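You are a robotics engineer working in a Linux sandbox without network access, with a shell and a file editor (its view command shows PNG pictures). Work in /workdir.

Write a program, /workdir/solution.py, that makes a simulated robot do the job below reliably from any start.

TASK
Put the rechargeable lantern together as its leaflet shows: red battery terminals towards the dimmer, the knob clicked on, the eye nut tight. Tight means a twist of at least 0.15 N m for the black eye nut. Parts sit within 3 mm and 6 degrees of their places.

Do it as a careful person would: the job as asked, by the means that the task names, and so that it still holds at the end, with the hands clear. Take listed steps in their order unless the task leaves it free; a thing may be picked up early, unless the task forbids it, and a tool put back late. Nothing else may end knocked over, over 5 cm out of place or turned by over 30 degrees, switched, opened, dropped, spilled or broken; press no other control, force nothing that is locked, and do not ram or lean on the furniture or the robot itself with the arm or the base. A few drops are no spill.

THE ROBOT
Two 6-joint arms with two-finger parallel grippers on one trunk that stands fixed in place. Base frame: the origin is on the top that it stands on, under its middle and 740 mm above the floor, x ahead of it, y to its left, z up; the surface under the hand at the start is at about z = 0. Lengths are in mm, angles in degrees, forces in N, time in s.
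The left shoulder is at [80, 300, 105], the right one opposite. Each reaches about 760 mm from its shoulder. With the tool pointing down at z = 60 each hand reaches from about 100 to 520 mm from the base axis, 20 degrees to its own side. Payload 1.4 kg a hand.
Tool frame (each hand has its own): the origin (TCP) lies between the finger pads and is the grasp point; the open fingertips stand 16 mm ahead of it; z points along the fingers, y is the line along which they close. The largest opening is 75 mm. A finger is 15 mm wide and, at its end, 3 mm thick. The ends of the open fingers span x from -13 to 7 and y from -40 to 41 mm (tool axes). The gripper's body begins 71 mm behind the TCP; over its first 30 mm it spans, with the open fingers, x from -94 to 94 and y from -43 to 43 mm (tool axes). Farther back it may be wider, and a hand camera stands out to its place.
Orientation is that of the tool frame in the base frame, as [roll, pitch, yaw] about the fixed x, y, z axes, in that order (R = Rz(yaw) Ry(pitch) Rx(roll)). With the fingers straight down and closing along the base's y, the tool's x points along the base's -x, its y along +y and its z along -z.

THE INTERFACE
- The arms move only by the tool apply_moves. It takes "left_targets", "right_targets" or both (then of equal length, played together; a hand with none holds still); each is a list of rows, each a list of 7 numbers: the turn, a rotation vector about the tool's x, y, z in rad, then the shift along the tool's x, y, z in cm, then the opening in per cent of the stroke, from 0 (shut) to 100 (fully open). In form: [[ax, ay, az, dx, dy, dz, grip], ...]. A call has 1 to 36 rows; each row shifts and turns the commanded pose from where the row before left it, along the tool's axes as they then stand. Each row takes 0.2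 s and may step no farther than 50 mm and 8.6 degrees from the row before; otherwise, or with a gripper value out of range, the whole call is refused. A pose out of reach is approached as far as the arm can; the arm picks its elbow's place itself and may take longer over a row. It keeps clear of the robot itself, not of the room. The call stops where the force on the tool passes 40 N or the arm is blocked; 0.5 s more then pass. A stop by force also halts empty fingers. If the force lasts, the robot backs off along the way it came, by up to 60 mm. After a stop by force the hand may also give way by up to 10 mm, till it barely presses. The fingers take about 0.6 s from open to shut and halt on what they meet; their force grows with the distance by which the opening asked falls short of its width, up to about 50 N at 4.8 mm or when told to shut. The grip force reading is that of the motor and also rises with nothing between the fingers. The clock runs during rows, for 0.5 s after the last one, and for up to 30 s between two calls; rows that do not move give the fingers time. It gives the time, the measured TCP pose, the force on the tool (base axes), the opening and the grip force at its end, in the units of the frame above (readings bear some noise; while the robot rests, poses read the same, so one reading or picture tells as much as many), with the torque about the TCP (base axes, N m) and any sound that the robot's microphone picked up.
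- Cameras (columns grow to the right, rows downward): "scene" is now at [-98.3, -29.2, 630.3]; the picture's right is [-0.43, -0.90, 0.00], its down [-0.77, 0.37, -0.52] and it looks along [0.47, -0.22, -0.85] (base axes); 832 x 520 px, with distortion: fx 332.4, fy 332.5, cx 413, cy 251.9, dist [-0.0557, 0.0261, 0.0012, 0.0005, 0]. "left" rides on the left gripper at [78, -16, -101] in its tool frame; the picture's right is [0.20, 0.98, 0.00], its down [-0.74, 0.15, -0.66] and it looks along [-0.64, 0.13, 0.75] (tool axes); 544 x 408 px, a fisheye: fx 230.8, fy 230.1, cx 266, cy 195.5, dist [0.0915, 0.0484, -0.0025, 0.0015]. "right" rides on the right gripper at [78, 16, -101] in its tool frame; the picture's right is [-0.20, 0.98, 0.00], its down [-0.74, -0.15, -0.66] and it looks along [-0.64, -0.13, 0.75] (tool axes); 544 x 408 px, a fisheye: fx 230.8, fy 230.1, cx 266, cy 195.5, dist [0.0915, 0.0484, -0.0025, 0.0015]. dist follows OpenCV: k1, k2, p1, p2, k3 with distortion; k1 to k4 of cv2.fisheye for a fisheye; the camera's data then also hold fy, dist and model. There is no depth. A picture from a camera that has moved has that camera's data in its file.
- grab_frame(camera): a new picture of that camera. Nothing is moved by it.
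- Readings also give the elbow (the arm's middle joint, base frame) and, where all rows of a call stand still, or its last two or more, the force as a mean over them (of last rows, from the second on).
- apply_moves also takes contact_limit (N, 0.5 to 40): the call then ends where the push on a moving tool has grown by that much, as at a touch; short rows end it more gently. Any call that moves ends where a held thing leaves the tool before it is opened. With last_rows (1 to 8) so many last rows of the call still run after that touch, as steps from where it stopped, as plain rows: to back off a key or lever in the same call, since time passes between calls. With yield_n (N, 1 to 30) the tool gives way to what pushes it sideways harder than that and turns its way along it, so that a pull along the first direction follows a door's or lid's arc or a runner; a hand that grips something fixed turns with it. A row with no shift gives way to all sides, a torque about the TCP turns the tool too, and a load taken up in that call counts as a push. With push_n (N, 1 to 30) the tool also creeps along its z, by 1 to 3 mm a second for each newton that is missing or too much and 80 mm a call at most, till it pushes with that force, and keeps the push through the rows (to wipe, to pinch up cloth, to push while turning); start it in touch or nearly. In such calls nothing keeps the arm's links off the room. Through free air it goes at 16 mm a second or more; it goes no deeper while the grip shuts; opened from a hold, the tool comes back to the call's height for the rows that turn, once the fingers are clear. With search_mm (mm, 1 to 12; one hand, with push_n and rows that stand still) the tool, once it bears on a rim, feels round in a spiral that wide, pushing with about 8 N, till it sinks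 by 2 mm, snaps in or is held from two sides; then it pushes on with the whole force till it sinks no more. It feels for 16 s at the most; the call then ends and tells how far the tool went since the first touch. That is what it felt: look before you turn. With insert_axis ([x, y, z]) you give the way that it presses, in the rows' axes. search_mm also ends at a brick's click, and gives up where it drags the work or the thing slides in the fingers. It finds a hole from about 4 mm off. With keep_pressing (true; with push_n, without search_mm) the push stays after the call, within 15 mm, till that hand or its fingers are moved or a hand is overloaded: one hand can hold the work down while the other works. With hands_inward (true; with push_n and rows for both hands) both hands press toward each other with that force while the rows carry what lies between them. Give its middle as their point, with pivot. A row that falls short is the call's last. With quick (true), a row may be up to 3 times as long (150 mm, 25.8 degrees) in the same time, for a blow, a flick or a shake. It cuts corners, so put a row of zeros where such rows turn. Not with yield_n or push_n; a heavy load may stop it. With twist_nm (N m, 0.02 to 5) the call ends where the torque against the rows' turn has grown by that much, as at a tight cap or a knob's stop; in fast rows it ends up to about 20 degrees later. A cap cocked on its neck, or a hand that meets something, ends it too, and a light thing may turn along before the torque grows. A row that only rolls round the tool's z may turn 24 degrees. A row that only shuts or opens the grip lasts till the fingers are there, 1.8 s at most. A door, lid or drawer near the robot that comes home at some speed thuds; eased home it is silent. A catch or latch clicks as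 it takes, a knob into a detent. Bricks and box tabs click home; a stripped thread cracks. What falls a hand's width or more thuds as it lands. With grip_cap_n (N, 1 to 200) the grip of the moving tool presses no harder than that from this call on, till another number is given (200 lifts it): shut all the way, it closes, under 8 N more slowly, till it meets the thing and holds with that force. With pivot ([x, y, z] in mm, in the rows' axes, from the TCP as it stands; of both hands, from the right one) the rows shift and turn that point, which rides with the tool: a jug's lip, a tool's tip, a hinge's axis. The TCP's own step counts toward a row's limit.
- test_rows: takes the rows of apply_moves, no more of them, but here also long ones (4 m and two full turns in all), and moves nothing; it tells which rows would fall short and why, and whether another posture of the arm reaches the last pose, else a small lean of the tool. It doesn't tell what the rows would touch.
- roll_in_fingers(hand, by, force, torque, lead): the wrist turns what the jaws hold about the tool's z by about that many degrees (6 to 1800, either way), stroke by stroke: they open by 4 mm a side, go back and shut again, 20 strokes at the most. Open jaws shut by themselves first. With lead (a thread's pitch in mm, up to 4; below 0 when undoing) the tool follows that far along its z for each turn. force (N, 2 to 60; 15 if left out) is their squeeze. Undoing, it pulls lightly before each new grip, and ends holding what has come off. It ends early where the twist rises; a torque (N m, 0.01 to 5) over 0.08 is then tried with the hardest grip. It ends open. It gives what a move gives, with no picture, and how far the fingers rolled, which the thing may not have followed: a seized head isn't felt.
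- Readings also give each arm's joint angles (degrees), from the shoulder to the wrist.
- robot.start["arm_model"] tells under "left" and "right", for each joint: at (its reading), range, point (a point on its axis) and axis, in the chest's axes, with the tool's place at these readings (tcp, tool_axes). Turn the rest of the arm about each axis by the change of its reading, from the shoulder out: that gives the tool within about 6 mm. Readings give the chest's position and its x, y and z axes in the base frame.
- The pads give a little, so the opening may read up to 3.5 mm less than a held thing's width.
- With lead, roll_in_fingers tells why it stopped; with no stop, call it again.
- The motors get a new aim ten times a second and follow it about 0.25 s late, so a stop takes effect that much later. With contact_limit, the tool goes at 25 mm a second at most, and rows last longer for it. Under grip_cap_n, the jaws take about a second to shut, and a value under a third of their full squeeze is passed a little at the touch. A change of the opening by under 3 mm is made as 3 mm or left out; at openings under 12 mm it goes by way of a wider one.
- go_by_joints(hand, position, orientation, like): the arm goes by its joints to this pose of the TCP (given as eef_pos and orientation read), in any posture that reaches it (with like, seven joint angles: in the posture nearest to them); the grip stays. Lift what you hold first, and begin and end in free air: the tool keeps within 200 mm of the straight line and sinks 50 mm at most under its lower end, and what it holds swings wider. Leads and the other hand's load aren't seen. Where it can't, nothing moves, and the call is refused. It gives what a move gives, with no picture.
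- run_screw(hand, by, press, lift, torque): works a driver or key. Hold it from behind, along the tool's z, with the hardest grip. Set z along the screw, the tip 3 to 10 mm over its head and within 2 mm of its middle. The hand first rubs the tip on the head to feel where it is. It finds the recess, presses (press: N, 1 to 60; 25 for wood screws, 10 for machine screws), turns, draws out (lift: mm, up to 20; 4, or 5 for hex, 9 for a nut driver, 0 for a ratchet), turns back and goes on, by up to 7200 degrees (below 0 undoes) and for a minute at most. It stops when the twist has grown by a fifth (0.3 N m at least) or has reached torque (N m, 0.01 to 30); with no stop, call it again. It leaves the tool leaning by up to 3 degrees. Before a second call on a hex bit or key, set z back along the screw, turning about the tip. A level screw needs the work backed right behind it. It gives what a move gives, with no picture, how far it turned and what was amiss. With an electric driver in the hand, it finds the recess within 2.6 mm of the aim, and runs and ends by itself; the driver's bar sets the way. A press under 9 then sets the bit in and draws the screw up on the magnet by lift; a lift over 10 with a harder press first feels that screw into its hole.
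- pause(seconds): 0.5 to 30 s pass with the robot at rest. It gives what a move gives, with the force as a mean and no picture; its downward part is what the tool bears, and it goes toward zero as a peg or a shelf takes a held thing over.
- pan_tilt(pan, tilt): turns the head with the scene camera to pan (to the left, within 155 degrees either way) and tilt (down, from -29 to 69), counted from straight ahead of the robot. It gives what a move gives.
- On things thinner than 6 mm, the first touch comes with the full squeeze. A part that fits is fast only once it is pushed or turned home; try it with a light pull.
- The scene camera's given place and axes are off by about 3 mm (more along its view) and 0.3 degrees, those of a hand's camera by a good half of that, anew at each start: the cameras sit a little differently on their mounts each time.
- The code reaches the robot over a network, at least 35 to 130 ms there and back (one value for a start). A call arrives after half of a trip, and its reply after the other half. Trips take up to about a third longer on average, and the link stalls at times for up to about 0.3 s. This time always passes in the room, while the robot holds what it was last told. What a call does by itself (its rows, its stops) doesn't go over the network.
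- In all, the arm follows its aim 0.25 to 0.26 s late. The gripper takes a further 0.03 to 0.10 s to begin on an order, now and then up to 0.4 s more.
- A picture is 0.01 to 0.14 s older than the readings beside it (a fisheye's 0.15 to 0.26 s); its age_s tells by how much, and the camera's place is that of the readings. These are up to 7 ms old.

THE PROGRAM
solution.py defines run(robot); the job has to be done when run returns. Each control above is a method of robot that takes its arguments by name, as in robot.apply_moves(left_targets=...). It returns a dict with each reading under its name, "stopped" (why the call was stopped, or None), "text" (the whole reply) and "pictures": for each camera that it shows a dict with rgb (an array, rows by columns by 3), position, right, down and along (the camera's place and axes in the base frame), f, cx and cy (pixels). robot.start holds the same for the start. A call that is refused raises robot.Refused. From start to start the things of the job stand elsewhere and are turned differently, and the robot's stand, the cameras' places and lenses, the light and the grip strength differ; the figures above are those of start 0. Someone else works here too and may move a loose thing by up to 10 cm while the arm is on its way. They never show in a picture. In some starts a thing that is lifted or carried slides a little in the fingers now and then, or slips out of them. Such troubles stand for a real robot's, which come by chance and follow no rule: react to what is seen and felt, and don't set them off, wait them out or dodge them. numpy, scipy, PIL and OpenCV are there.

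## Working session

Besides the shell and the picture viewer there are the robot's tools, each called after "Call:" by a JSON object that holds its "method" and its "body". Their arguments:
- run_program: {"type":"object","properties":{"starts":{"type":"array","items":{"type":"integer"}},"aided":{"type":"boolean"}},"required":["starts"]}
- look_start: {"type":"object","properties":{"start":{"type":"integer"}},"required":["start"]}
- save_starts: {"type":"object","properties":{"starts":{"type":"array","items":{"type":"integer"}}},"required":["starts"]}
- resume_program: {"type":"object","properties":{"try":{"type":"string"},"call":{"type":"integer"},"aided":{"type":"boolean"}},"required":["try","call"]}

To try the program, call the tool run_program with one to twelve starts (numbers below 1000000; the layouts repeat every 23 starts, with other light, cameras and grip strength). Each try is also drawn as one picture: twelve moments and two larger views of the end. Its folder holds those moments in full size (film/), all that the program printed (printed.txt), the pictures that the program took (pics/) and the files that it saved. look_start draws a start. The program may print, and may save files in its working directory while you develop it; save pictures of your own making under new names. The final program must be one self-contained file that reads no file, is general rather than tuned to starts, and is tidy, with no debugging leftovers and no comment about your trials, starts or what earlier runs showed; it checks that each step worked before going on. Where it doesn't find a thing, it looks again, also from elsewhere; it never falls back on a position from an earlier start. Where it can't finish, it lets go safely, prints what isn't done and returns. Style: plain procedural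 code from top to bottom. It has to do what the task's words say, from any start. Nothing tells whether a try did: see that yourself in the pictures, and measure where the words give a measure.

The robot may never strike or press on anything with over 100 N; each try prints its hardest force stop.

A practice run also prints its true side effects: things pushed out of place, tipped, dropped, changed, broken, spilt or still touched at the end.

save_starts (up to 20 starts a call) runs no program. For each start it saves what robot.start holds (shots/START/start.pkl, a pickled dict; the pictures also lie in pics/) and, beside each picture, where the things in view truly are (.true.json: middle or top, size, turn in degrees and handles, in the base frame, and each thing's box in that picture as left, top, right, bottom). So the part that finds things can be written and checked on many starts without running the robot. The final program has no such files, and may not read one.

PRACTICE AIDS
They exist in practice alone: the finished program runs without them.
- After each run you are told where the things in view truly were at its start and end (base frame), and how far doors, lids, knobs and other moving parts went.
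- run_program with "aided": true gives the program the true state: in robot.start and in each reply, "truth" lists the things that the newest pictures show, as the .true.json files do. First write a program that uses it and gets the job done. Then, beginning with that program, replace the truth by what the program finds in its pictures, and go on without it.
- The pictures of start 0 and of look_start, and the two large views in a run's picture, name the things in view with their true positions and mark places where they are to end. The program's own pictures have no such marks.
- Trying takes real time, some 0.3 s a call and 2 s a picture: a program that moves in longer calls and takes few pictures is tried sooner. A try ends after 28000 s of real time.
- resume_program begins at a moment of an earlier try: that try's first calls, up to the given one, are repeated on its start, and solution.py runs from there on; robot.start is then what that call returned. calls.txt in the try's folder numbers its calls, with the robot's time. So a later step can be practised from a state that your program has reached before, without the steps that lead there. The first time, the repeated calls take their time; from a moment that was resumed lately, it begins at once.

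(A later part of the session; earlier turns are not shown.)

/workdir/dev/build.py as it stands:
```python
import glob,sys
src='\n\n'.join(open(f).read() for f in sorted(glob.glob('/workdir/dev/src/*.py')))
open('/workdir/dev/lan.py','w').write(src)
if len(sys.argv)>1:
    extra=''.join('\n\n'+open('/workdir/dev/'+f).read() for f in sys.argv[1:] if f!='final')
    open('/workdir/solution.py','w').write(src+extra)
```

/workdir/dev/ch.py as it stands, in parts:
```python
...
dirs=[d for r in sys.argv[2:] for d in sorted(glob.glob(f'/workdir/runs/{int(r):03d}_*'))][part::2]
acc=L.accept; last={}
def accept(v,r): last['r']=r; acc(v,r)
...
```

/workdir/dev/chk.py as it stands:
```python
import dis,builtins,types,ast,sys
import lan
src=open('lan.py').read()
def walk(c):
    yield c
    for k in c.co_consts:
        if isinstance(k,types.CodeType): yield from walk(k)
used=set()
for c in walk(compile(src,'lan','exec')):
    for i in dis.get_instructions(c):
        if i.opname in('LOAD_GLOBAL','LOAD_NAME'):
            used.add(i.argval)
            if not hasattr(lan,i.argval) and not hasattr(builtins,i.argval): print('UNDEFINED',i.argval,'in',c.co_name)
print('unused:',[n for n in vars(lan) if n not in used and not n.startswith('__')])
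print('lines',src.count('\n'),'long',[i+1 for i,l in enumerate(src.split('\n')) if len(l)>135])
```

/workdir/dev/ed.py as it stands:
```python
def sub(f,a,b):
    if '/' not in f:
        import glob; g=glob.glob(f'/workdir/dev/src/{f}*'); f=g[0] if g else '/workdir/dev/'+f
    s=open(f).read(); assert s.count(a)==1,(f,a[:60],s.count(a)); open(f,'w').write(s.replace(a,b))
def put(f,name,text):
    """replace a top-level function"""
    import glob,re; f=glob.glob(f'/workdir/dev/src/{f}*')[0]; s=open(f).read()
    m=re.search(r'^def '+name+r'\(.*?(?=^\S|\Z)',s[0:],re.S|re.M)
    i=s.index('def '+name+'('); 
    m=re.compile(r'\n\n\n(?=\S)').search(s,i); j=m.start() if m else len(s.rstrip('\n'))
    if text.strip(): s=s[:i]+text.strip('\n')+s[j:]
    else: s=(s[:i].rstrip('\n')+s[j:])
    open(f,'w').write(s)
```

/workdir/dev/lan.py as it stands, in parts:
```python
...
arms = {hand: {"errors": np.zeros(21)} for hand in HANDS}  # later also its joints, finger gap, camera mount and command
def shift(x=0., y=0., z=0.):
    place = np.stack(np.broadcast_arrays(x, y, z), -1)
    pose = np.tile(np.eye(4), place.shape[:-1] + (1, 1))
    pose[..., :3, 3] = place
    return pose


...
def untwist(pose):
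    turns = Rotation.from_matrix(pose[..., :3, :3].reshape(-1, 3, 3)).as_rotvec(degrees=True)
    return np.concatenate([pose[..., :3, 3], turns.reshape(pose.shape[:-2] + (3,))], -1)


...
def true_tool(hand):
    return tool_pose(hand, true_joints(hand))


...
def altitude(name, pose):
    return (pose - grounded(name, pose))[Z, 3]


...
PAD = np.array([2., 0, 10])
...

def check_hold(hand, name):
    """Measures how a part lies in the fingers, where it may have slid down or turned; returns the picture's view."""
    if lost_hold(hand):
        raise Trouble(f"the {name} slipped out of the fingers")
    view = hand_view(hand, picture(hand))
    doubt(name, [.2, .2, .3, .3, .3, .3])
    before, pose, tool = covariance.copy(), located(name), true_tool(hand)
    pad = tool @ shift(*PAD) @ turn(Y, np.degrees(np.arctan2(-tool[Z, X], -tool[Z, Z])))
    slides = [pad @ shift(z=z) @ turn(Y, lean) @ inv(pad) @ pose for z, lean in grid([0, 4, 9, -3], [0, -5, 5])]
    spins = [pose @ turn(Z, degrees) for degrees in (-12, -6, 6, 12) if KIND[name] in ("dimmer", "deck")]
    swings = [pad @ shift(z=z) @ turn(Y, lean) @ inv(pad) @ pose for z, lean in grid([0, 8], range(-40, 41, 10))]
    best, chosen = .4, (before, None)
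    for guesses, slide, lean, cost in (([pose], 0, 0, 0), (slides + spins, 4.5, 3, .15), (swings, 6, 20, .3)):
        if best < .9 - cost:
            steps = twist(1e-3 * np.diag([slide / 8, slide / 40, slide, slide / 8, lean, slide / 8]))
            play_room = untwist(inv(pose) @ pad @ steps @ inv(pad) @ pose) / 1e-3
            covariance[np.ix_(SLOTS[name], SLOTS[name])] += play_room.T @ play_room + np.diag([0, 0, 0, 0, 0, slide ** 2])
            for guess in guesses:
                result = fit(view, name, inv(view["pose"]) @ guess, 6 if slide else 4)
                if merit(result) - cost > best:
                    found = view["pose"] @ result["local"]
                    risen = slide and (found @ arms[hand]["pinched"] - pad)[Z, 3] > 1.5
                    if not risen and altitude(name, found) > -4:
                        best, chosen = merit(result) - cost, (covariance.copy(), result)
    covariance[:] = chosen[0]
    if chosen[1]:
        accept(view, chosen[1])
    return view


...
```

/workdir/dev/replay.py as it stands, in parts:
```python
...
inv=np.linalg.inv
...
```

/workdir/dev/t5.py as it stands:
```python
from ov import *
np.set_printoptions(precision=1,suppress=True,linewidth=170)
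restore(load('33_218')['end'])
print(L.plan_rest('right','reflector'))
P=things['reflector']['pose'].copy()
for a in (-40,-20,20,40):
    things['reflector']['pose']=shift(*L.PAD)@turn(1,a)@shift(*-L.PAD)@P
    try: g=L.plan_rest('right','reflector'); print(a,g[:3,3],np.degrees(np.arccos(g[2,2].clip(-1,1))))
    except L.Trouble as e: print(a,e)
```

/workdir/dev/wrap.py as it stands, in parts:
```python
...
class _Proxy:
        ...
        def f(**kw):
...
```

Call:
{"method": "run_program", "body": {"starts": [284,276,277,278,279,285], "aided": true}}

```text
start 284: the program ran to its end; ended at 327 s after 226 calls; force stops 0; side effects: none; picture: runs/038_start284/film.png
truly, at the start (base frame, mm): lantern base middle [269.0, -378.0, 79.0], turned 165.0 degrees; blue battery middle [159.0, -311.0, 17.0], turned -166.0 degrees; blue battery middle [225.0, -44.0, 17.0], turned 81.0 degrees; dimmer switch middle [365.0, 1.0, 27.0], turned 99.0 degrees; lantern deck middle [315.0, -197.0, 18.0], turned 159.0 degrees; reflector ring middle [406.0, -379.0, 7.0], turned -157.0 degrees; lamp column middle [431.0, -655.0, 32.0], turned -22.0 degrees; clear globe middle [319.0, -750.0, 42.0], turned -128.0 degrees; lantern hood middle [302.0, -641.0, 14.0], turned 134.0 degrees; yellow dimmer knob middle [150.0, -239.0, 8.0], turned 157.0 degrees; black eye nut middle [172.0, -576.0, 15.0], turned -162.0 degrees; lantern leaflet middle [553.0, -330.0, 133.0], turned -86.0 degrees; clamp disc middle [250.0, 565.0, 5.0], turned -85.0 degrees; scrap tray middle [120.0, 494.0, 12.0], turned -85.0 degrees; burnt transformer middle [235.0, 673.0, 14.0], turned -65.0 degrees
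truly, at the end (base frame, mm): lantern base middle [321.0, -462.0, 79.0], turned 160.0 degrees; blue battery middle [295.0, -455.0, 21.0], turned 160.0 degrees; blue battery middle [344.0, -474.0, 22.0], turned 160.0 degrees; dimmer switch middle [365.0, 1.0, 27.0], turned 99.0 degrees; lantern deck middle [315.0, -197.0, 18.0], turned 159.0 degrees; reflector ring middle [406.0, -379.0, 7.0], turned -157.0 degrees; lamp column middle [431.0, -655.0, 32.0], turned -22.0 degrees; clear globe middle [319.0, -750.0, 42.0], turned -128.0 degrees; lantern hood middle [302.0, -641.0, 14.0], turned 134.0 degrees; yellow dimmer knob middle [150.0, -239.0, 8.0], turned 157.0 degrees; new transformer middle [103.0, 659.0, 14.0], turned -15.0 degrees; scrap tray middle [120.0, 494.0, 12.0], turned -85.0 degrees; burnt transformer middle [235.0, 673.0, 14.0], turned -65.0 degrees; clamp disc middle [250.0, 565.0, 5.0], turned -85.0 degrees; amplifier chassis middle [106.0, 874.0, 27.0], turned -85.0 degrees; lantern leaflet middle [553.0, -330.0, 133.0], turned -86.0 degrees
EXC RuntimeError('enough')
placed 2 cpu 31 real 514

start 276: the program ran to its end; ended at 247 s after 154 calls; force stops 0; side effects: none; picture: runs/038_start276/film.png
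truly, at the start (base frame, mm): lantern base middle [373.0, -157.0, 79.0], turned -28.0 degrees; blue battery middle [239.0, -416.0, 17.0], turned 130.0 degrees; blue battery middle [242.0, -190.0, 17.0], turned 73.0 degrees; dimmer switch middle [138.0, -110.0, 27.0], turned -20.0 degrees; lantern deck middle [219.0, 10.0, 18.0], turned -71.0 degrees; reflector ring middle [162.0, -208.0, 7.0], turned 53.0 degrees; lamp column middle [266.0, -491.0, 32.0], turned -122.0 degrees; clear globe middle [618.0, -413.0, 42.0], turned 112.0 degrees; lantern hood middle [370.0, -398.0, 14.0], turned -164.0 degrees; yellow dimmer knob middle [383.0, 6.0, 8.0], turned 29.0 degrees; black eye nut middle [472.0, -308.0, 15.0], turned -68.0 degrees; lantern leaflet middle [571.0, -26.0, 133.0], turned -59.0 degrees
truly, at the end (base frame, mm): lantern base middle [373.0, -157.0, 79.0], turned -28.0 degrees; blue battery middle [398.0, -166.0, 22.0], turned -28.0 degrees; blue battery middle [351.0, -142.0, 23.0], turned -28.0 degrees; dimmer switch middle [138.0, -110.0, 27.0], turned -20.0 degrees; lantern deck middle [219.0, 10.0, 18.0], turned -71.0 degrees; reflector ring middle [162.0, -208.0, 7.0], turned 53.0 degrees; lamp column middle [266.0, -491.0, 32.0], turned -122.0 degrees; clear globe middle [618.0, -413.0, 42.0], turned 112.0 degrees; lantern hood middle [370.0, -398.0, 14.0], turned -164.0 degrees; yellow dimmer knob middle [383.0, 6.0, 8.0], turned 29.0 degrees; black eye nut middle [472.0, -308.0, 15.0], turned -68.0 degrees; clamp disc middle [-118.0, 642.0, 5.0], turned -59.0 degrees; lantern leaflet middle [571.0, -26.0, 133.0], turned -59.0 degrees; burnt transformer middle [-180.0, 732.0, 14.0], turned -39.0 degrees; scrap tray middle [-202.0, 520.0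, 12.0], turned -59.0 degrees; new transformer middle [-292.0, 660.0, 14.0], turned 11.0 degrees
EXC RuntimeError('enough')
placed 2 cpu 17 real 349

start 277: the program ran to its end; ended at 428 s after 301 calls; force stops 0; side effects: none; picture: runs/038_start277/film.png
truly, at the start (base frame, mm): lantern base middle [329.0, -145.0, 79.0], turned -38.0 degrees; blue battery middle [185.0, -75.0, 17.0], turned -179.0 degrees; blue battery middle [227.0, -248.0, 17.0], turned 114.0 degrees; dimmer switch middle [353.0, 90.0, 27.0], turned 57.0 degrees; lantern deck middle [266.0, 37.0, 18.0], turned -48.0 degrees; reflector ring middle [437.0, -316.0, 7.0], turned 83.0 degrees; lamp column middle [607.0, -482.0, 32.0], turned 100.0 degrees; clear globe middle [495.0, -215.0, 42.0], turned 135.0 degrees; lantern hood middle [587.0, -382.0, 14.0], turned -144.0 degrees; yellow dimmer knob middle [87.0, 74.0, 8.0], turned 111.0 degrees; black eye nut middle [475.0, -372.0, 15.0], turned -146.0 degrees; lantern leaflet middle [613.0, -40.0, 133.0], turned -52.0 degrees
truly, at the end (base frame, mm): lantern base middle [331.0, -145.0, 79.0], turned -36.0 degrees; blue battery middle [354.0, -159.0, 21.0], turned -37.0 degrees; blue battery middle [312.0, -127.0, 22.0], turned -37.0 degrees; dimmer switch middle [353.0, 90.0, 27.0], turned 57.0 degrees; lantern deck middle [266.0, 37.0, 18.0], turned -48.0 degrees; reflector ring middle [437.0, -316.0, 7.0], turned 83.0 degrees; clear globe middle [495.0, -215.0, 42.0], turned 135.0 degrees; lantern hood middle [587.0, -382.0, 14.0], turned -144.0 degrees; yellow dimmer knob middle [87.0, 74.0, 8.0], turned 111.0 degrees; lantern leaflet middle [613.0, -40.0, 133.0], turned -52.0 degrees; clamp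 disc middle [-178.0, 604.0, 5.0], turned -52.0 degrees; burnt transformer middle [-249.0, 687.0, 14.0], turned -32.0 degrees; scrap tray middle [-248.0, 474.0, 12.0], turned -52.0 degrees
EXC RuntimeError('enough')
placed 2 cpu 22 real 697

start 278: the program ran to its end; ended at 469 s after 325 calls; force stops 0; side effects: none; picture: runs/038_start278/film.png
truly, at the start (base frame, mm): lantern base middle [381.0, -195.0, 79.0], turned -139.0 degrees; blue battery middle [486.0, -279.0, 17.0], turned 77.0 degrees; blue battery middle [490.0, -94.0, 17.0], turned 169.0 degrees; dimmer switch middle [192.0, -137.0, 27.0], turned 43.0 degrees; lantern deck middle [280.0, 182.0, 18.0], turned -22.0 degrees; reflector ring middle [409.0, -317.0, 7.0], turned 26.0 degrees; lamp column middle [395.0, -484.0, 32.0], turned -12.0 degrees; clear globe middle [572.0, -146.0, 42.0], turned 81.0 degrees; lantern hood middle [720.0, -334.0, 14.0], turned 81.0 degrees; yellow dimmer knob middle [127.0, 51.0, 8.0], turned -148.0 degrees; black eye nut middle [314.0, -362.0, 15.0], turned 30.0 degrees; lantern leaflet middle [663.0, -7.0, 133.0], turned -48.0 degrees
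truly, at the end (base frame, mm): lantern base middle [381.0, -197.0, 79.0], turned -134.0 degrees; blue battery middle [402.0, -181.0, 21.0], turned -134.0 degrees; blue battery middle [366.0, -219.0, 22.0], turned -134.0 degrees; dimmer switch middle [192.0, -137.0, 27.0], turned 43.0 degrees; lantern deck middle [280.0, 182.0, 18.0], turned -22.0 degrees; reflector ring middle [409.0, -317.0, 7.0], turned 26.0 degrees; lamp column middle [395.0, -484.0, 32.0], turned -12.0 degrees; clear globe middle [572.0, -146.0, 42.0], turned 81.0 degrees; lantern hood middle [720.0, -334.0, 14.0], turned 81.0 degrees; yellow dimmer knob middle [127.0, 51.0, 8.0], turned -148.0 degrees; black eye nut middle [314.0, -362.0, 15.0], turned 30.0 degrees; clamp disc middle [-143.0, 558.0, 5.0], turned -48.0 degrees; burnt transformer middle [-220.0, 636.0, 14.0], turned -28.0 degrees; scrap tray middle [-204.0, 424.0, 12.0], turned -48.0 degrees; lantern leaflet middle [663.0, -7.0, 133.0], turned -48.0 degrees; new transformer middle [-317.0, 545.0, 14.0], turned 22.0 degrees
EXC RuntimeError('enough')
placed 2 cpu 21 real 788

start 279: the program ran to its end; ended at 384 s after 246 calls; force stops 0; side effects: none; picture: runs/038_start279/film.png
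truly, at the start (base frame, mm): lantern base middle [390.0, -203.0, 79.0], turned -109.0 degrees; blue battery middle [306.0, 88.0, 17.0], turned -70.0 degrees; blue battery middle [249.0, -273.0, 17.0], turned -160.0 degrees; dimmer switch middle [181.0, -210.0, 27.0], turned 148.0 degrees; lantern deck middle [270.0, -60.0, 18.0], turned -59.0 degrees; reflector ring middle [578.0, -339.0, 7.0], turned 14.0 degrees; lamp column middle [356.0, -505.0, 32.0], turned 101.0 degrees; clear globe middle [519.0, -444.0, 42.0], turned -146.0 degrees; lantern hood middle [422.0, -382.0, 14.0], turned 58.0 degrees; yellow dimmer knob middle [74.0, -48.0, 8.0], turned 52.0 degrees; black eye nut middle [250.0, -364.0, 15.0], turned 120.0 degrees; lantern leaflet middle [610.0, -109.0, 133.0], turned -60.0 degrees
truly, at the end (base frame, mm): lantern base middle [332.0, -270.0, 79.0], turned -105.0 degrees; blue battery middle [328.0, -296.0, 21.0], turned -106.0 degrees; blue battery middle [342.0, -245.0, 21.0], turned -105.0 degrees; dimmer switch middle [181.0, -210.0, 27.0], turned 148.0 degrees; lantern deck middle [270.0, -60.0, 18.0], turned -59.0 degrees; reflector ring middle [578.0, -339.0, 7.0], turned 14.0 degrees; lamp column middle [356.0, -505.0, 32.0], turned 101.0 degrees; clear globe middle [519.0, -444.0, 42.0], turned -146.0 degrees; lantern hood middle [422.0, -382.0, 14.0], turned 58.0 degrees; yellow dimmer knob middle [74.0, -48.0, 8.0], turned 52.0 degrees; black eye nut middle [250.0, -364.0, 15.0], turned 120.0 degrees; clamp disc middle [-68.0, 607.0, 5.0], turned -60.0 degrees; burnt transformer middle [-129.0, 699.0, 14.0], turned -40.0 degrees; lantern leaflet middle [610.0, -109.0, 133.0], turned -60.0 degrees; scrap tray middle [-155.0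, 487.0, 12.0], turned -60.0 degrees; new transformer middle [-242.0, 629.0, 14.0], turned 10.0 degrees
EXC RuntimeError('enough')
placed 2 cpu 23 real 519

start 285: the program ran to its end; ended at 307 s after 213 calls; force stops 0; side effects: none; picture: runs/038_start285/film.png
truly, at the start (base frame, mm): lantern base middle [404.0, -128.0, 79.0], turned -108.0 degrees; blue battery middle [84.0, -151.0, 17.0], turned -67.0 degrees; blue battery middle [268.0, -279.0, 17.0], turned -123.0 degrees; dimmer switch middle [332.0, 147.0, 27.0], turned -118.0 degrees; lantern deck middle [210.0, -14.0, 18.0], turned -69.0 degrees; reflector ring middle [202.0, -231.0, 7.0], turned -172.0 degrees; lamp column middle [543.0, -254.0, 32.0], turned 45.0 degrees; clear globe middle [601.0, -438.0, 42.0], turned -66.0 degrees; lantern hood middle [478.0, -326.0, 14.0], turned -3.0 degrees; yellow dimmer knob middle [126.0, -68.0, 8.0], turned -146.0 degrees; black eye nut middle [328.0, -259.0, 15.0], turned 43.0 degrees; lantern leaflet middle [610.0, -23.0, 133.0], turned -47.0 degrees
truly, at the end (base frame, mm): lantern base middle [364.0, -399.0, 79.0], turned -108.0 degrees; blue battery middle [375.0, -376.0, 21.0], turned -109.0 degrees; blue battery middle [359.0, -425.0, 22.0], turned -109.0 degrees; dimmer switch middle [332.0, 147.0, 27.0], turned -118.0 degrees; lantern deck middle [210.0, -14.0, 18.0], turned -69.0 degrees; lamp column middle [543.0, -254.0, 32.0], turned 45.0 degrees; clear globe middle [601.0, -438.0, 42.0], turned -66.0 degrees; lantern hood middle [478.0, -326.0, 14.0], turned -3.0 degrees; yellow dimmer knob middle [126.0, -68.0, 8.0], turned -146.0 degrees; black eye nut middle [328.0, -259.0, 15.0], turned 43.0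 degrees; clamp disc middle [-194.0, 546.0, 5.0], turned -49.0 degrees; burnt transformer middle [-271.0, 623.0, 14.0], turned -29.0 degrees; lantern leaflet middle [610.0, -23.0, 133.0], turned -47.0 degrees; scrap tray middle [-255.0, 411.0, 12.0], turned -49.0 degrees
EXC RuntimeError('enough')
placed 2 cpu 20 real 449
```

```bash
cd /workdir/dev; grep -h -A7 "base_hangs(" ../runs/038_*/log.txt | grep -E "^\[ *[0-9]+\] *(base_hangs|-> )" | sed 's/  */ /g' | cut -c1-100; grep -h PRINT ../runs/038_*/log.txt; cat > e.py <<'E'
from ed import *
sub('85','''                    risen = slide and (found @ arms[hand]["pinched"] - pad)[Z, 3] > 1.5
                    if not risen and altitude(name, found) > -4:
''','''                    if altitude(name, found) > -4 and not (slide and name not in fallen and climbs(hand, found)):
''')
sub('85','''def check_hold(hand, name):
''','''def climbs(hand, pose):
    """Whether the held part, to be at this pose, would have to rise in the fingers by more than its swing explains."""
    tool = true_tool(hand)
    slip = untwist(inv(tool @ shift(*PAD)) @ pose @ arms[hand]["pinched"])
    return tool[Z, :3] @ slip[:3] > 1.5 + abs(slip[3 + Y]) / 2


def check_hold(hand, name):
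''')
E
python3 e.py && python3 build.py && python3 chk.py
(python3 ch.py 0 34 35 > /tmp/a0 & python3 ch.py 1 34 35 > /tmp/a1; wait); cat /tmp/a0 /tmp/a1 | wc -l; cat /tmp/a0 /tmp/a1 | grep DIFF | sed 's/  */ /g'
python3 replay.py 036_start284 037_start284 130; grep -A1 "PIC 123" /workdir/tmp/rp/log.txt | sed 's/  */ /g' | cut -c1-200
```

```text
[ 231] base_hangs(right,first battery) t=14
[ 233] -> True 
[ 235] base_hangs(right,first battery) t=14
[ 237] -> True 
unused: ['run']
lines 2549 long []
50
034_240 96 push_in battery q0.76 s5 [ 0.2 -17.2 -6.9 -41.5 -1. 3.7] > NOFIT [0. 0. 0. 0. 0. 0.] DIFF
034_240 111 put_down battery q0.86 s7 [-0.5 7.9 9.9 31.6 0.7 -2.8] > q0.84 s7 [-0.4 8.7 10.2 35.9 0.4 -2.7] DIFF
034_240 365 pick dimmer q0.86 s25 [ 3.8 0.6 -2.7 -0.5 -0.5 18.7] > q0.84 s23 [ 3.3 0.4 -0.5 -0.6 -1.2 17.5] DIFF
034_247 261 line_up battery q0.86 s2 [-1.1 -0.1 4.4 -0.3 1.3 0.1] > q0.63 s8 [ 0. -0.1 -0.3 -0.2 -1.2 -0.2] DIFF
035_257 113 line_up battery q0.84 s5 [ 0.1 -0.1 4.7 0.7 -0.4 4.8] > q0.79 s1 [ 0.2 0.2 -2.2 0.4 -0.2 1.6] DIFF
034_241 262 approach_seat knob q0.70 s7 [ 0.1 0. -0.9 -6. 0.1 0.1] > q0.50 s1 [ 0.1 0.2 0.2 -0. -0. 0. ] DIFF
034_249 297 pick dimmer q0.79 s2 [-1. -1.6 -3. -0.1 0.1 -0.7] > q0.65 s5 [ 0.7 -0.3 -0.1 -0.4 -1. -0.1] DIFF
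EXC RuntimeError('end')
placed 0 cpu 26 real 16
[ 101] PIC 123_right.png moved [-0.7 0.1 -0.2]
[ 102] check_hold(right,first battery) -> right q0.52 s5 d[ 0.07 -0.02 -0.56 -0.3 0.32 -0.13] held [24.63 0.14 28.58] mid [ 46.5 -576.17 37.61] yaw 121 tilt 0.4
```

```bash
cd /workdir/dev; sed -e "s/^acc=L.accept;/L.climbs=lambda *a:False; dirs=[f'\/workdir\/runs\/034_start{s}' for s in (240,241,249)][part::2]\nacc=L.accept;/" ch.py > t5.py; (python3 t5.py 0 34 > /tmp/a0 & python3 t5.py 1 34 > /tmp/a1; wait); cat /tmp/a0 /tmp/a1 | grep DIFF | sed 's/  */ /g'; grep -E "^\[ *(96|111)\] *check_hold" ../runs/034_start240/log.txt | sed 's/  */ /g'; grep -E "^\[ *(113)\] *check_hold" ../runs/035_start257/log.txt | sed 's/  */ /g'
```

```text
034_240 96 push_in battery q0.76 s5 [ 0.2 -17.2 -6.9 -41.5 -1. 3.7] > NOFIT [0. 0. 0. 0. 0. 0.] DIFF
034_240 111 put_down battery q0.86 s7 [-0.5 7.9 9.9 31.6 0.7 -2.8] > q0.84 s7 [-0.4 8.7 10.2 35.9 0.4 -2.7] DIFF
034_240 365 pick dimmer q0.86 s25 [ 3.8 0.6 -2.7 -0.5 -0.5 18.7] > q0.84 s23 [ 3.3 0.4 -0.5 -0.6 -1.2 17.5] DIFF
034_249 297 pick dimmer q0.79 s2 [-1. -1.6 -3. -0.1 0.1 -0.7] > q0.65 s5 [ 0.7 -0.3 -0.1 -0.4 -1. -0.1] DIFF
034_241 262 approach_seat knob q0.70 s7 [ 0.1 0. -0.9 -6. 0.1 0.1] > q0.50 s1 [ 0.1 0.2 0.2 -0. -0. 0. ] DIFF
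[ 96] check_hold(right,first battery) -> right q0.76 s5 d[ 0.21 -17.21 -6.9 -41.46 -1. 3.74] held [29.73 -0.01 22.74] mid [ 344.56 -134.64 9.57] yaw 24 tilt 41.3 TRUE [343.0, -132.0, 21.0] 20.0 0
[ 111] check_hold(right,first battery) -> right q0.86 s7 d[-0.5 7.94 9.88 31.56 0.71 -2.75] held [20.82 1.22 31.7 ] mid [ 299.78 -512.31 78.46] yaw -22 tilt 58.6 TRUE [304.0, -508.0, 82.0] -23.0 48
[ 113] check_hold(left,first battery) -> left q0.84 s5 d[ 0.12 -0.08 4.73 0.68 -0.4 4.76] held [20.4 0.02 24.48] mid [136.25 87.02 41.81] yaw 165 tilt 0.9 TRUE [137.0, 85.0, 36.0] 160.0 1
```

```bash
cd /workdir/dev; python3 chk.py && python3 build.py final && cp -r src src_039 && cp /workdir/solution.py final_039.py && grep -c -E "_D\[|pickle|open\(|truth" /workdir/solution.py; tail -3 /workdir/solution.py
```

```text
unused: ['run']
lines 2549 long []
0
    except (Trouble, Stuck) as trouble:
        print(f"Stopped, as {trouble}. Not done: {', '.join(to_do)}.")
    withdraw()
```

Call:
{"method": "run_program", "body": {"starts": [288,289,290,291,292,293,294,295,296,297,298,307], "aided": false}}

```text
start 288: the program ran to its end; ended at 1385 s after 886 calls; force stops 0; side effects: none; picture: runs/039_start288/film.png
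truly, at the start (base frame, mm): lantern base middle [250.0, -228.0, 79.0], turned 128.0 degrees; blue battery middle [416.0, -359.0, 17.0], turned -145.0 degrees; blue battery middle [285.0, -24.0, 17.0], turned -24.0 degrees; dimmer switch middle [388.0, 40.0, 27.0], turned 93.0 degrees; lantern deck middle [409.0, -114.0, 18.0], turned -177.0 degrees; reflector ring middle [563.0, -335.0, 7.0], turned 89.0 degrees; lamp column middle [395.0, -418.0, 32.0], turned -134.0 degrees; clear globe middle [487.0, -475.0, 42.0], turned 47.0 degrees; lantern hood middle [508.0, -225.0, 14.0], turned -132.0 degrees; yellow dimmer knob middle [283.0, 46.0, 8.0], turned 171.0 degrees; black eye nut middle [322.0, -355.0, 15.0], turned -139.0 degrees; lantern leaflet middle [576.0, 5.0, 133.0], turned -61.0 degrees
truly, at the end (base frame, mm): lantern base middle [240.0, -575.0, 79.0], turned 129.0 degrees; blue battery middle [254.0, -597.0, 21.0], turned 129.0 degrees; dimmer switch middle [269.0, -551.0, 31.0], turned -51.0 degrees; lantern deck middle [240.0, -575.0, 41.0], turned 130.0 degrees; reflector ring middle [240.0, -575.0, 53.0], turned 169.0 degrees; lamp column middle [239.0, -574.0, 91.0], turned -85.0 degrees; clear globe middle [240.0, -575.0, 89.0], turned -6.0 degrees; lantern hood middle [240.0, -575.0, 138.0], turned -137.0 degrees; yellow dimmer knob middle [269.0, -551.0, 56.0], turned -119.0 degrees; clamp disc middle [-68.0, 632.0, 5.0], turned -59.0 degrees; burnt transformer middle [-130.0, 723.0, 14.0], turned -39.0 degrees; scrap tray middle [-152.0, 511.0, 12.0], turned -59.0 degrees; new transformer middle [-242.0, 651.0, 14.0], turned 11.0 degrees; amplifier chassis middle [-335.0, 845.0, 27.0], turned -59.0 degrees
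The lantern is together.

start 289: the program ran to its end; ended at 1359 s after 902 calls; force stops 0; side effects: none; picture: runs/039_start289/film.png
truly, at the start (base frame, mm): lantern base middle [308.0, -117.0, 79.0], turned -50.0 degrees; blue battery middle [509.0, -160.0, 17.0], turned 95.0 degrees; blue battery middle [80.0, -137.0, 17.0], turned 151.0 degrees; dimmer switch middle [350.0, 17.0, 27.0], turned -122.0 degrees; lantern deck middle [182.0, 12.0, 18.0], turned 61.0 degrees; reflector ring middle [424.0, -368.0, 7.0], turned 136.0 degrees; lamp column middle [387.0, -42.0, 32.0], turned 162.0 degrees; clear globe middle [370.0, -259.0, 42.0], turned 135.0 degrees; lantern hood middle [614.0, -300.0, 14.0], turned -12.0 degrees; yellow dimmer knob middle [187.0, 181.0, 8.0], turned 96.0 degrees; black eye nut middle [500.0, -310.0, 15.0], turned -139.0 degrees; lantern leaflet middle [534.0, 71.0, 133.0], turned -50.0 degrees
truly, at the end (base frame, mm): lantern base middle [333.0, -147.0, 79.0], turned -48.0 degrees; dimmer switch middle [305.0, -172.0, 31.0], turned -48.0 degrees; lantern deck middle [332.0, -148.0, 41.0], turned -48.0 degrees; reflector ring middle [332.0, -148.0, 53.0], turned 156.0 degrees; lamp column middle [333.0, -148.0, 91.0], turned -165.0 degrees; clear globe middle [332.0, -147.0, 89.0], turned 166.0 degrees; lantern hood middle [332.0, -147.0, 138.0], turned -49.0 degrees; yellow dimmer knob middle [305.0, -172.0, 56.0], turned 24.0 degrees; black eye nut middle [333.0, -147.0, 167.0], turned 12.0 degrees; clamp disc middle [-245.0, 633.0, 5.0], turned -50.0 degrees; scrap tray middle [-310.0, 500.0, 12.0], turned -50.0 degrees; burnt transformer middle [-319.0, 713.0, 14.0], turned -30.0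 degrees
The lantern is together.

start 290: the program ran to its end; ended at 1330 s after 848 calls; force stops 0; side effects: none; picture: runs/039_start290/film.png
truly, at the start (base frame, mm): lantern base middle [189.0, -111.0, 79.0], turned 130.0 degrees; blue battery middle [405.0, -238.0, 17.0], turned 25.0 degrees; blue battery middle [241.0, -244.0, 17.0], turned 80.0 degrees; dimmer switch middle [378.0, -37.0, 27.0], turned -88.0 degrees; lantern deck middle [196.0, 74.0, 18.0], turned 39.0 degrees; reflector ring middle [453.0, -375.0, 7.0], turned -153.0 degrees; lamp column middle [595.0, -363.0, 32.0], turned -102.0 degrees; clear globe middle [491.0, -217.0, 42.0], turned 48.0 degrees; lantern hood middle [345.0, -160.0, 14.0], turned 105.0 degrees; yellow dimmer knob middle [331.0, 86.0, 8.0], turned -136.0 degrees; black eye nut middle [540.0, -302.0, 15.0], turned 65.0 degrees; lantern leaflet middle [576.0, 66.0, 133.0], turned -53.0 degrees
truly, at the end (base frame, mm): lantern base middle [295.0, -446.0, 79.0], turned 167.0 degrees; dimmer switch middle [303.0, -409.0, 31.0], turned 167.0 degrees; lantern deck middle [294.0, -446.0, 42.0], turned 169.0 degrees; reflector ring middle [293.0, -446.0, 54.0], turned 45.0 degrees; lantern hood middle [294.0, -446.0, 138.0], turned 113.0 degrees; yellow dimmer knob middle [303.0, -409.0, 56.0], turned -22.0 degrees; clamp disc middle [-133.0, 617.0, 5.0], turned -52.0 degrees; burnt transformer middle [-205.0, 699.0, 14.0], turned -32.0 degrees; scrap tray middle [-202.0, 486.0, 12.0], turned -52.0 degrees; new transformer middle [-308.0, 614.0, 14.0], turned 18.0 degrees
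The lantern is together.

start 291: the program ran to its end; ended at 1450 s after 882 calls; force stops 0; side effects: none; picture: runs/039_start291/film.png
truly, at the start (base frame, mm): lantern base middle [277.0, 8.0, 79.0], turned 33.0 degrees; blue battery middle [344.0, -91.0, 17.0], turned 51.0 degrees; blue battery middle [242.0, 123.0, 17.0], turned 147.0 degrees; dimmer switch middle [149.0, -72.0, 27.0], turned -123.0 degrees; lantern deck middle [156.0, -205.0, 18.0], turned -32.0 degrees; reflector ring middle [396.0, -391.0, 7.0], turned -177.0 degrees; lamp column middle [500.0, -232.0, 32.0], turned -66.0 degrees; clear globe middle [426.0, -255.0, 42.0], turned -68.0 degrees; lantern hood middle [447.0, -510.0, 14.0], turned 126.0 degrees; yellow dimmer knob middle [379.0, -60.0, 8.0], turned 141.0 degrees; black eye nut middle [480.0, -301.0, 15.0], turned -75.0 degrees; lantern leaflet middle [514.0, 70.0, 133.0], turned -51.0 degrees
truly, at the end (base frame, mm): lantern base middle [275.0, 6.0, 79.0], turned 30.0 degrees; lantern deck middle [276.0, 6.0, 41.0], turned 29.0 degrees; reflector ring middle [276.0, 6.0, 53.0], turned -118.0 degrees; lamp column middle [276.0, 6.0, 91.0], turned -41.0 degrees; clear globe middle [276.0, 5.0, 89.0], turned 31.0 degrees; lantern hood middle [275.0, 6.0, 138.0], turned 165.0 degrees; yellow dimmer knob middle [295.0, -27.0, 56.0], turned 171.0 degrees; black eye nut middle [275.0, 6.0, 167.0], turned 111.0 degrees; clamp disc middle [-261.0, 636.0, 5.0], turned -51.0 degrees; burnt transformer middle [-335.0, 717.0, 14.0], turned -31.0 degrees; scrap tray middle [-327.0, 504.0, 12.0], turned -51.0 degrees
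The lantern is together.

start 292: the program ran to its end; ended at 1662 s after 1055 calls; force stops 0; side effects: none; picture: runs/039_start292/film.png
truly, at the start (base frame, mm): lantern base middle [364.0, -42.0, 79.0], turned 23.0 degrees; blue battery middle [514.0, 24.0, 17.0], turned -160.0 degrees; blue battery middle [235.0, -64.0, 17.0], turned -121.0 degrees; dimmer switch middle [214.0, -8.0, 27.0], turned 7.0 degrees; lantern deck middle [394.0, 336.0, 18.0], turned 84.0 degrees; reflector ring middle [535.0, -138.0, 7.0], turned -50.0 degrees; lamp column middle [532.0, -224.0, 32.0], turned -94.0 degrees; clear globe middle [489.0, -357.0, 42.0], turned 38.0 degrees; lantern hood middle [202.0, -325.0, 14.0], turned 94.0 degrees; yellow dimmer knob middle [414.0, 133.0, 8.0], turned -76.0 degrees; black eye nut middle [357.0, -294.0, 15.0], turned -102.0 degrees; lantern leaflet middle [663.0, 11.0, 133.0], turned -80.0 degrees
truly, at the end (base frame, mm): lantern base middle [366.0, -44.0, 79.0], turned 23.0 degrees; dimmer switch middle [381.0, -79.0, 31.0], turned 23.0 degrees; lantern deck middle [367.0, -43.0, 42.0], turned 22.0 degrees; reflector ring middle [367.0, -43.0, 53.0], turned 83.0 degrees; lamp column middle [367.0, -44.0, 91.0], turned -40.0 degrees; clear globe middle [367.0, -43.0, 89.0], turned 129.0 degrees; lantern hood middle [367.0, -43.0, 138.0], turned 167.0 degrees; yellow dimmer knob middle [381.0, -79.0, 56.0], turned -76.0 degrees; black eye nut middle [366.0, -44.0, 167.0], turned 166.0 degrees; scrap tray middle [145.0, 798.0, 12.0], turned -80.0 degrees; new transformer middle [111.0, 960.0, 14.0], turned -10.0 degrees
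Trying again: something is in the right hand's way.
Trying again: something is in the right hand's way.
Trying again: something is in the right hand's way.
The lantern is together.

start 293: the program ran to its end; ended at 1303 s after 829 calls; force stops 0; side effects: none; picture: runs/039_start293/film.png
truly, at the start (base frame, mm): lantern base middle [422.0, -151.0, 79.0], turned -51.0 degrees; blue battery middle [293.0, -319.0, 17.0], turned -61.0 degrees; blue battery middle [410.0, -320.0, 17.0], turned 111.0 degrees; dimmer switch middle [295.0, -211.0, 27.0], turned -11.0 degrees; lantern deck middle [286.0, -37.0, 18.0], turned 7.0 degrees; reflector ring middle [192.0, -196.0, 7.0], turned 50.0 degrees; lamp column middle [579.0, -329.0, 32.0], turned -85.0 degrees; clear globe middle [394.0, -421.0, 42.0], turned -71.0 degrees; lantern hood middle [559.0, -246.0, 14.0], turned 48.0 degrees; yellow dimmer knob middle [291.0, -268.0, 8.0], turned 96.0 degrees; black eye nut middle [476.0, -418.0, 15.0], turned 112.0 degrees; lantern leaflet middle [640.0, -37.0, 133.0], turned -57.0 degrees
truly, at the end (base frame, mm): clamp disc middle [-46.0, 627.0, 5.0], turned -58.0 degrees; burnt transformer middle [-110.0, 717.0, 14.0], turned -38.0 degrees; scrap tray middle [-129.0, 505.0, 12.0], turned -58.0 degrees; new transformer middle [-221.0, 643.0, 14.0], turned 12.0 degrees; amplifier chassis middle [-317.0, 835.0, 27.0], turned -58.0 degrees
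The lantern is together.

start 294: the program ran to its end; ended at 1278 s after 862 calls; force stops 0; side effects: none; picture: runs/039_start294/film.png
truly, at the start (base frame, mm): lantern base middle [451.0, -259.0, 79.0], turned 124.0 degrees; blue battery middle [448.0, -88.0, 17.0], turned 124.0 degrees; blue battery middle [526.0, -104.0, 17.0], turned 26.0 degrees; dimmer switch middle [272.0, -16.0, 27.0], turned 150.0 degrees; lantern deck middle [343.0, -113.0, 18.0], turned -151.0 degrees; reflector ring middle [218.0, 43.0, 7.0], turned 44.0 degrees; lamp column middle [327.0, -290.0, 32.0], turned 3.0 degrees; clear globe middle [519.0, -402.0, 42.0], turned -4.0 degrees; lantern hood middle [332.0, -419.0, 14.0], turned -127.0 degrees; yellow dimmer knob middle [126.0, 62.0, 8.0], turned -144.0 degrees; black eye nut middle [588.0, -242.0, 15.0], turned 137.0 degrees; lantern leaflet middle [611.0, 30.0, 133.0], turned -59.0 degrees
truly, at the end (base frame, mm): lantern base middle [449.0, -259.0, 79.0], turned 123.0 degrees; blue battery middle [461.0, -282.0, 21.0], turned 124.0 degrees; blue battery middle [432.0, -238.0, 21.0], turned 122.0 degrees; lantern deck middle [449.0, -260.0, 42.0], turned 122.0 degrees; reflector ring middle [449.0, -260.0, 53.0], turned -14.0 degrees; lamp column middle [449.0, -260.0, 91.0], turned 79.0 degrees; clear globe middle [449.0, -259.0, 89.0], turned -23.0 degrees; lantern hood middle [449.0, -260.0, 138.0], turned -109.0 degrees; yellow dimmer knob middle [481.0, -238.0, 56.0], turned -99.0 degrees; black eye nut middle [449.0, -259.0, 167.0], turned -8.0 degrees; clamp disc middle [-52.0, 687.0, 5.0], turned -59.0 degrees; scrap tray middle [-138.0, 567.0, 12.0], turned -59.0 degrees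; burnt transformer middle [-113.0, 778.0, 14.0], turned -39.0 degrees; new transformer middle [-226.0, 707.0, 14.0], turned 11.0 degrees
The lantern is together.

start 295: the program ran to its end; ended at 1592 s after 987 calls; force stops 0; side effects: none; picture: runs/039_start295/film.png
truly, at the start (base frame, mm): lantern base middle [231.0, -74.0, 79.0], turned 91.0 degrees; blue battery middle [498.0, 130.0, 17.0], turned -113.0 degrees; blue battery middle [368.0, 632.0, 17.0], turned -77.0 degrees; dimmer switch middle [415.0, 562.0, 27.0], turned 113.0 degrees; lantern deck middle [318.0, 426.0, 18.0], turned -71.0 degrees; reflector ring middle [227.0, 247.0, 7.0], turned -134.0 degrees; lamp column middle [380.0, 279.0, 32.0], turned 16.0 degrees; clear globe middle [470.0, -89.0, 42.0], turned 174.0 degrees; lantern hood middle [202.0, 140.0, 14.0], turned -172.0 degrees; yellow dimmer knob middle [264.0, 302.0, 8.0], turned -7.0 degrees; black eye nut middle [406.0, 217.0, 15.0], turned -177.0 degrees; light bulb middle [115.0, -578.0, -73.0], turned 118.0 degrees
truly, at the end (base frame, mm): lantern base middle [228.0, -74.0, 79.0], turned 89.0 degrees; lantern deck middle [228.0, -74.0, 41.0], turned 88.0 degrees; reflector ring middle [227.0, -74.0, 53.0], turned 145.0 degrees; lamp column middle [228.0, -74.0, 91.0], turned 33.0 degrees; clear globe middle [228.0, -74.0, 89.0], turned -168.0 degrees; lantern hood middle [228.0, -74.0, 138.0], turned 118.0 degrees; black eye nut middle [228.0, -74.0, 167.0], turned 0.0 degrees; light bulb middle [115.0, -578.0, -73.0], turned 118.0 degrees
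The lantern is together.

start 296: the program ran to its end; ended at 1521 s after 932 calls; force stops 0; side effects: none; picture: runs/039_start296/film.png
truly, at the start (base frame, mm): lantern base middle [554.0, -247.0, 79.0], turned -75.0 degrees; blue battery middle [233.0, -247.0, 17.0], turned -47.0 degrees; blue battery middle [154.0, 138.0, 17.0], turned -103.0 degrees; dimmer switch middle [146.0, -160.0, 27.0], turned 3.0 degrees; lantern deck middle [307.0, -91.0, 18.0], turned 129.0 degrees; reflector ring middle [506.0, -97.0, 7.0], turned -43.0 degrees; lamp column middle [332.0, -255.0, 32.0], turned 96.0 degrees; clear globe middle [445.0, -445.0, 42.0], turned 5.0 degrees; lantern hood middle [615.0, -416.0, 14.0], turned 84.0 degrees; yellow dimmer knob middle [338.0, 74.0, 8.0], turned -53.0 degrees; black eye nut middle [433.0, -107.0, 15.0], turned -123.0 degrees; lantern leaflet middle [589.0, 68.0, 133.0], turned -48.0 degrees
truly, at the end (base frame, mm): lantern base middle [319.0, -478.0, 79.0], turned -122.0 degrees; lantern deck middle [318.0, -478.0, 42.0], turned -122.0 degrees; reflector ring middle [318.0, -478.0, 53.0], turned -115.0 degrees; lamp column middle [318.0, -478.0, 91.0], turned 176.0 degrees; clear globe middle [318.0, -479.0, 89.0], turned 54.0 degrees; lantern hood middle [318.0, -479.0, 138.0], turned 32.0 degrees; yellow dimmer knob middle [286.0, -458.0, 56.0], turned -155.0 degrees; clamp disc middle [-211.0, 599.0, 5.0], turned -48.0 degrees; burnt transformer middle [-289.0, 676.0, 14.0], turned -28.0 degrees
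Trying again: the base does not show.
The lantern is together.

start 297: the program ran to its end; ended at 1437 s after 844 calls; force stops 0; side effects: none; picture: runs/039_start297/film.png
truly, at the start (base frame, mm): lantern base middle [301.0, -168.0, 79.0], turned 26.0 degrees; blue battery middle [475.0, -160.0, 17.0], turned 41.0 degrees; blue battery middle [343.0, 5.0, 17.0], turned -23.0 degrees; dimmer switch middle [147.0, -166.0, 27.0], turned -84.0 degrees; lantern deck middle [160.0, 57.0, 18.0], turned 114.0 degrees; reflector ring middle [223.0, -325.0, 7.0], turned -12.0 degrees; lamp column middle [399.0, -359.0, 32.0], turned -51.0 degrees; clear globe middle [375.0, -436.0, 42.0], turned 116.0 degrees; lantern hood middle [489.0, -304.0, 14.0], turned -44.0 degrees; yellow dimmer knob middle [223.0, 152.0, 8.0], turned 83.0 degrees; black eye nut middle [396.0, -120.0, 15.0], turned 15.0 degrees; lantern leaflet middle [540.0, -3.0, 133.0], turned -56.0 degrees
truly, at the end (base frame, mm): lantern base middle [301.0, -169.0, 79.0], turned 23.0 degrees; dimmer switch middle [316.0, -205.0, 31.0], turned -156.0 degrees; lantern deck middle [301.0, -170.0, 42.0], turned 23.0 degrees; reflector ring middle [301.0, -170.0, 53.0], turned -94.0 degrees; lamp column middle [301.0, -169.0, 91.0], turned 49.0 degrees; clear globe middle [301.0, -170.0, 89.0], turned -151.0 degrees; lantern hood middle [301.0, -170.0, 138.0], turned -30.0 degrees; yellow dimmer knob middle [316.0, -205.0, 56.0], turned -166.0 degrees; black eye nut middle [301.0, -169.0, 167.0], turned 65.0 degrees; clamp disc middle [-207.0, 643.0, 5.0], turned -54.0 degrees; burnt transformer middle [-276.0, 729.0, 14.0], turned -34.0 degrees; scrap tray middle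 [-282.0, 516.0, 12.0], turned -54.0 degrees
The lantern is together.

start 298: the program ran to its end; ended at 1566 s after 984 calls; force stops 0; side effects: none; picture: runs/039_start298/film.png
truly, at the start (base frame, mm): lantern base middle [381.0, -125.0, 79.0], turned -141.0 degrees; blue battery middle [218.0, -205.0, 17.0], turned 121.0 degrees; blue battery middle [239.0, -71.0, 17.0], turned 4.0 degrees; dimmer switch middle [251.0, 133.0, 27.0], turned -85.0 degrees; lantern deck middle [324.0, 20.0, 18.0], turned 39.0 degrees; reflector ring middle [595.0, -380.0, 7.0], turned 96.0 degrees; lamp column middle [526.0, -450.0, 32.0], turned 26.0 degrees; clear globe middle [518.0, -333.0, 42.0], turned 173.0 degrees; lantern hood middle [224.0, -307.0, 14.0], turned -127.0 degrees; yellow dimmer knob middle [262.0, -176.0, 8.0], turned 127.0 degrees; black eye nut middle [334.0, -297.0, 15.0], turned 9.0 degrees; lantern leaflet middle [573.0, 5.0, 133.0], turned -57.0 degrees
truly, at the end (base frame, mm): lantern base middle [379.0, -128.0, 79.0], turned -138.0 degrees; blue battery middle [361.0, -148.0, 22.0], turned -138.0 degrees; blue battery middle [400.0, -114.0, 21.0], turned -139.0 degrees; dimmer switch middle [354.0, -100.0, 31.0], turned -138.0 degrees; lantern deck middle [380.0, -129.0, 41.0], turned -138.0 degrees; reflector ring middle [380.0, -128.0, 53.0], turned 22.0 degrees; lamp column middle [379.0, -128.0, 91.0], turned 55.0 degrees; clear globe middle [380.0, -128.0, 89.0], turned 176.0 degrees; lantern hood middle [380.0, -128.0, 138.0], turned -93.0 degrees; yellow dimmer knob middle [354.0, -100.0, 56.0], turned -21.0 degrees; black eye nut middle [379.0, -128.0, 167.0], turned -115.0 degrees; clamp disc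 middle [-128.0, 661.0, 5.0], turned -57.0 degrees; burnt transformer middle [-192.0, 749.0, 14.0], turned -37.0 degrees; scrap tray middle [-210.0, 537.0, 12.0], turned -57.0 degrees; new transformer middle [-302.0, 675.0, 14.0], turned 13.0 degrees
Trying again: the second battery does not sit right.
The lantern is together.

start 307: the program ran to its end; ended at 1308 s after 790 calls; force stops 0; side effects: none; picture: runs/039_start307/film.png
truly, at the start (base frame, mm): lantern base middle [269.0, -378.0, 79.0], turned 165.0 degrees; blue battery middle [159.0, -311.0, 17.0], turned -166.0 degrees; blue battery middle [225.0, -44.0, 17.0], turned 81.0 degrees; dimmer switch middle [365.0, 1.0, 27.0], turned 99.0 degrees; lantern deck middle [315.0, -197.0, 18.0], turned 159.0 degrees; reflector ring middle [406.0, -379.0, 7.0], turned -157.0 degrees; lamp column middle [431.0, -655.0, 32.0], turned -22.0 degrees; clear globe middle [319.0, -750.0, 42.0], turned -128.0 degrees; lantern hood middle [302.0, -641.0, 14.0], turned 134.0 degrees; yellow dimmer knob middle [150.0, -239.0, 8.0], turned 157.0 degrees; black eye nut middle [172.0, -576.0, 15.0], turned -162.0 degrees; lantern leaflet middle [553.0, -330.0, 133.0], turned -86.0 degrees; clamp disc middle [250.0, 565.0, 5.0], turned -85.0 degrees; scrap tray middle [120.0, 494.0, 12.0], turned -85.0 degrees; burnt transformer middle [235.0, 673.0, 14.0], turned -65.0 degrees
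truly, at the end (base frame, mm): dimmer switch middle [32.0, -512.0, 31.0], turned -41.0 degrees; lantern deck middle [7.0, -541.0, 41.0], turned 140.0 degrees; lantern hood middle [6.0, -541.0, 138.0], turned 93.0 degrees; black eye nut middle [7.0, -541.0, 167.0], turned 33.0 degrees; new transformer middle [103.0, 659.0, 14.0], turned -15.0 degrees; scrap tray middle [120.0, 494.0, 12.0], turned -85.0 degrees; burnt transformer middle [235.0, 673.0, 14.0], turned -65.0 degrees; clamp disc middle [250.0, 565.0, 5.0], turned -85.0 degrees; amplifier chassis middle [106.0, 874.0, 27.0], turned -85.0 degrees
The lantern is together.
```

```bash
cd /workdir/runs; python3 - <<'E'
import glob,re,cv2,numpy as np
n=lambda f:int(re.findall(r'\d+',f.split('/')[-1])[0])
ims=[]
for d in sorted(glob.glob('039_*')):
    fs=[f for f in sorted(glob.glob(d+'/pics/*.png'),key=n) if 'scene' not in f]
    im=cv2.resize(cv2.imread(fs[-1])[0:220,160:380],(330,330),interpolation=cv2.INTER_CUBIC); cv2.putText(im,d[-3:],(5,20),0,.7,(0,255,255),2); ims.append(im)
cv2.imwrite('/tmp/m.png',np.vstack([np.hstack(ims[i:i+4]) for i in range(0,12,4)]))
E
```

```text
(no output)
```

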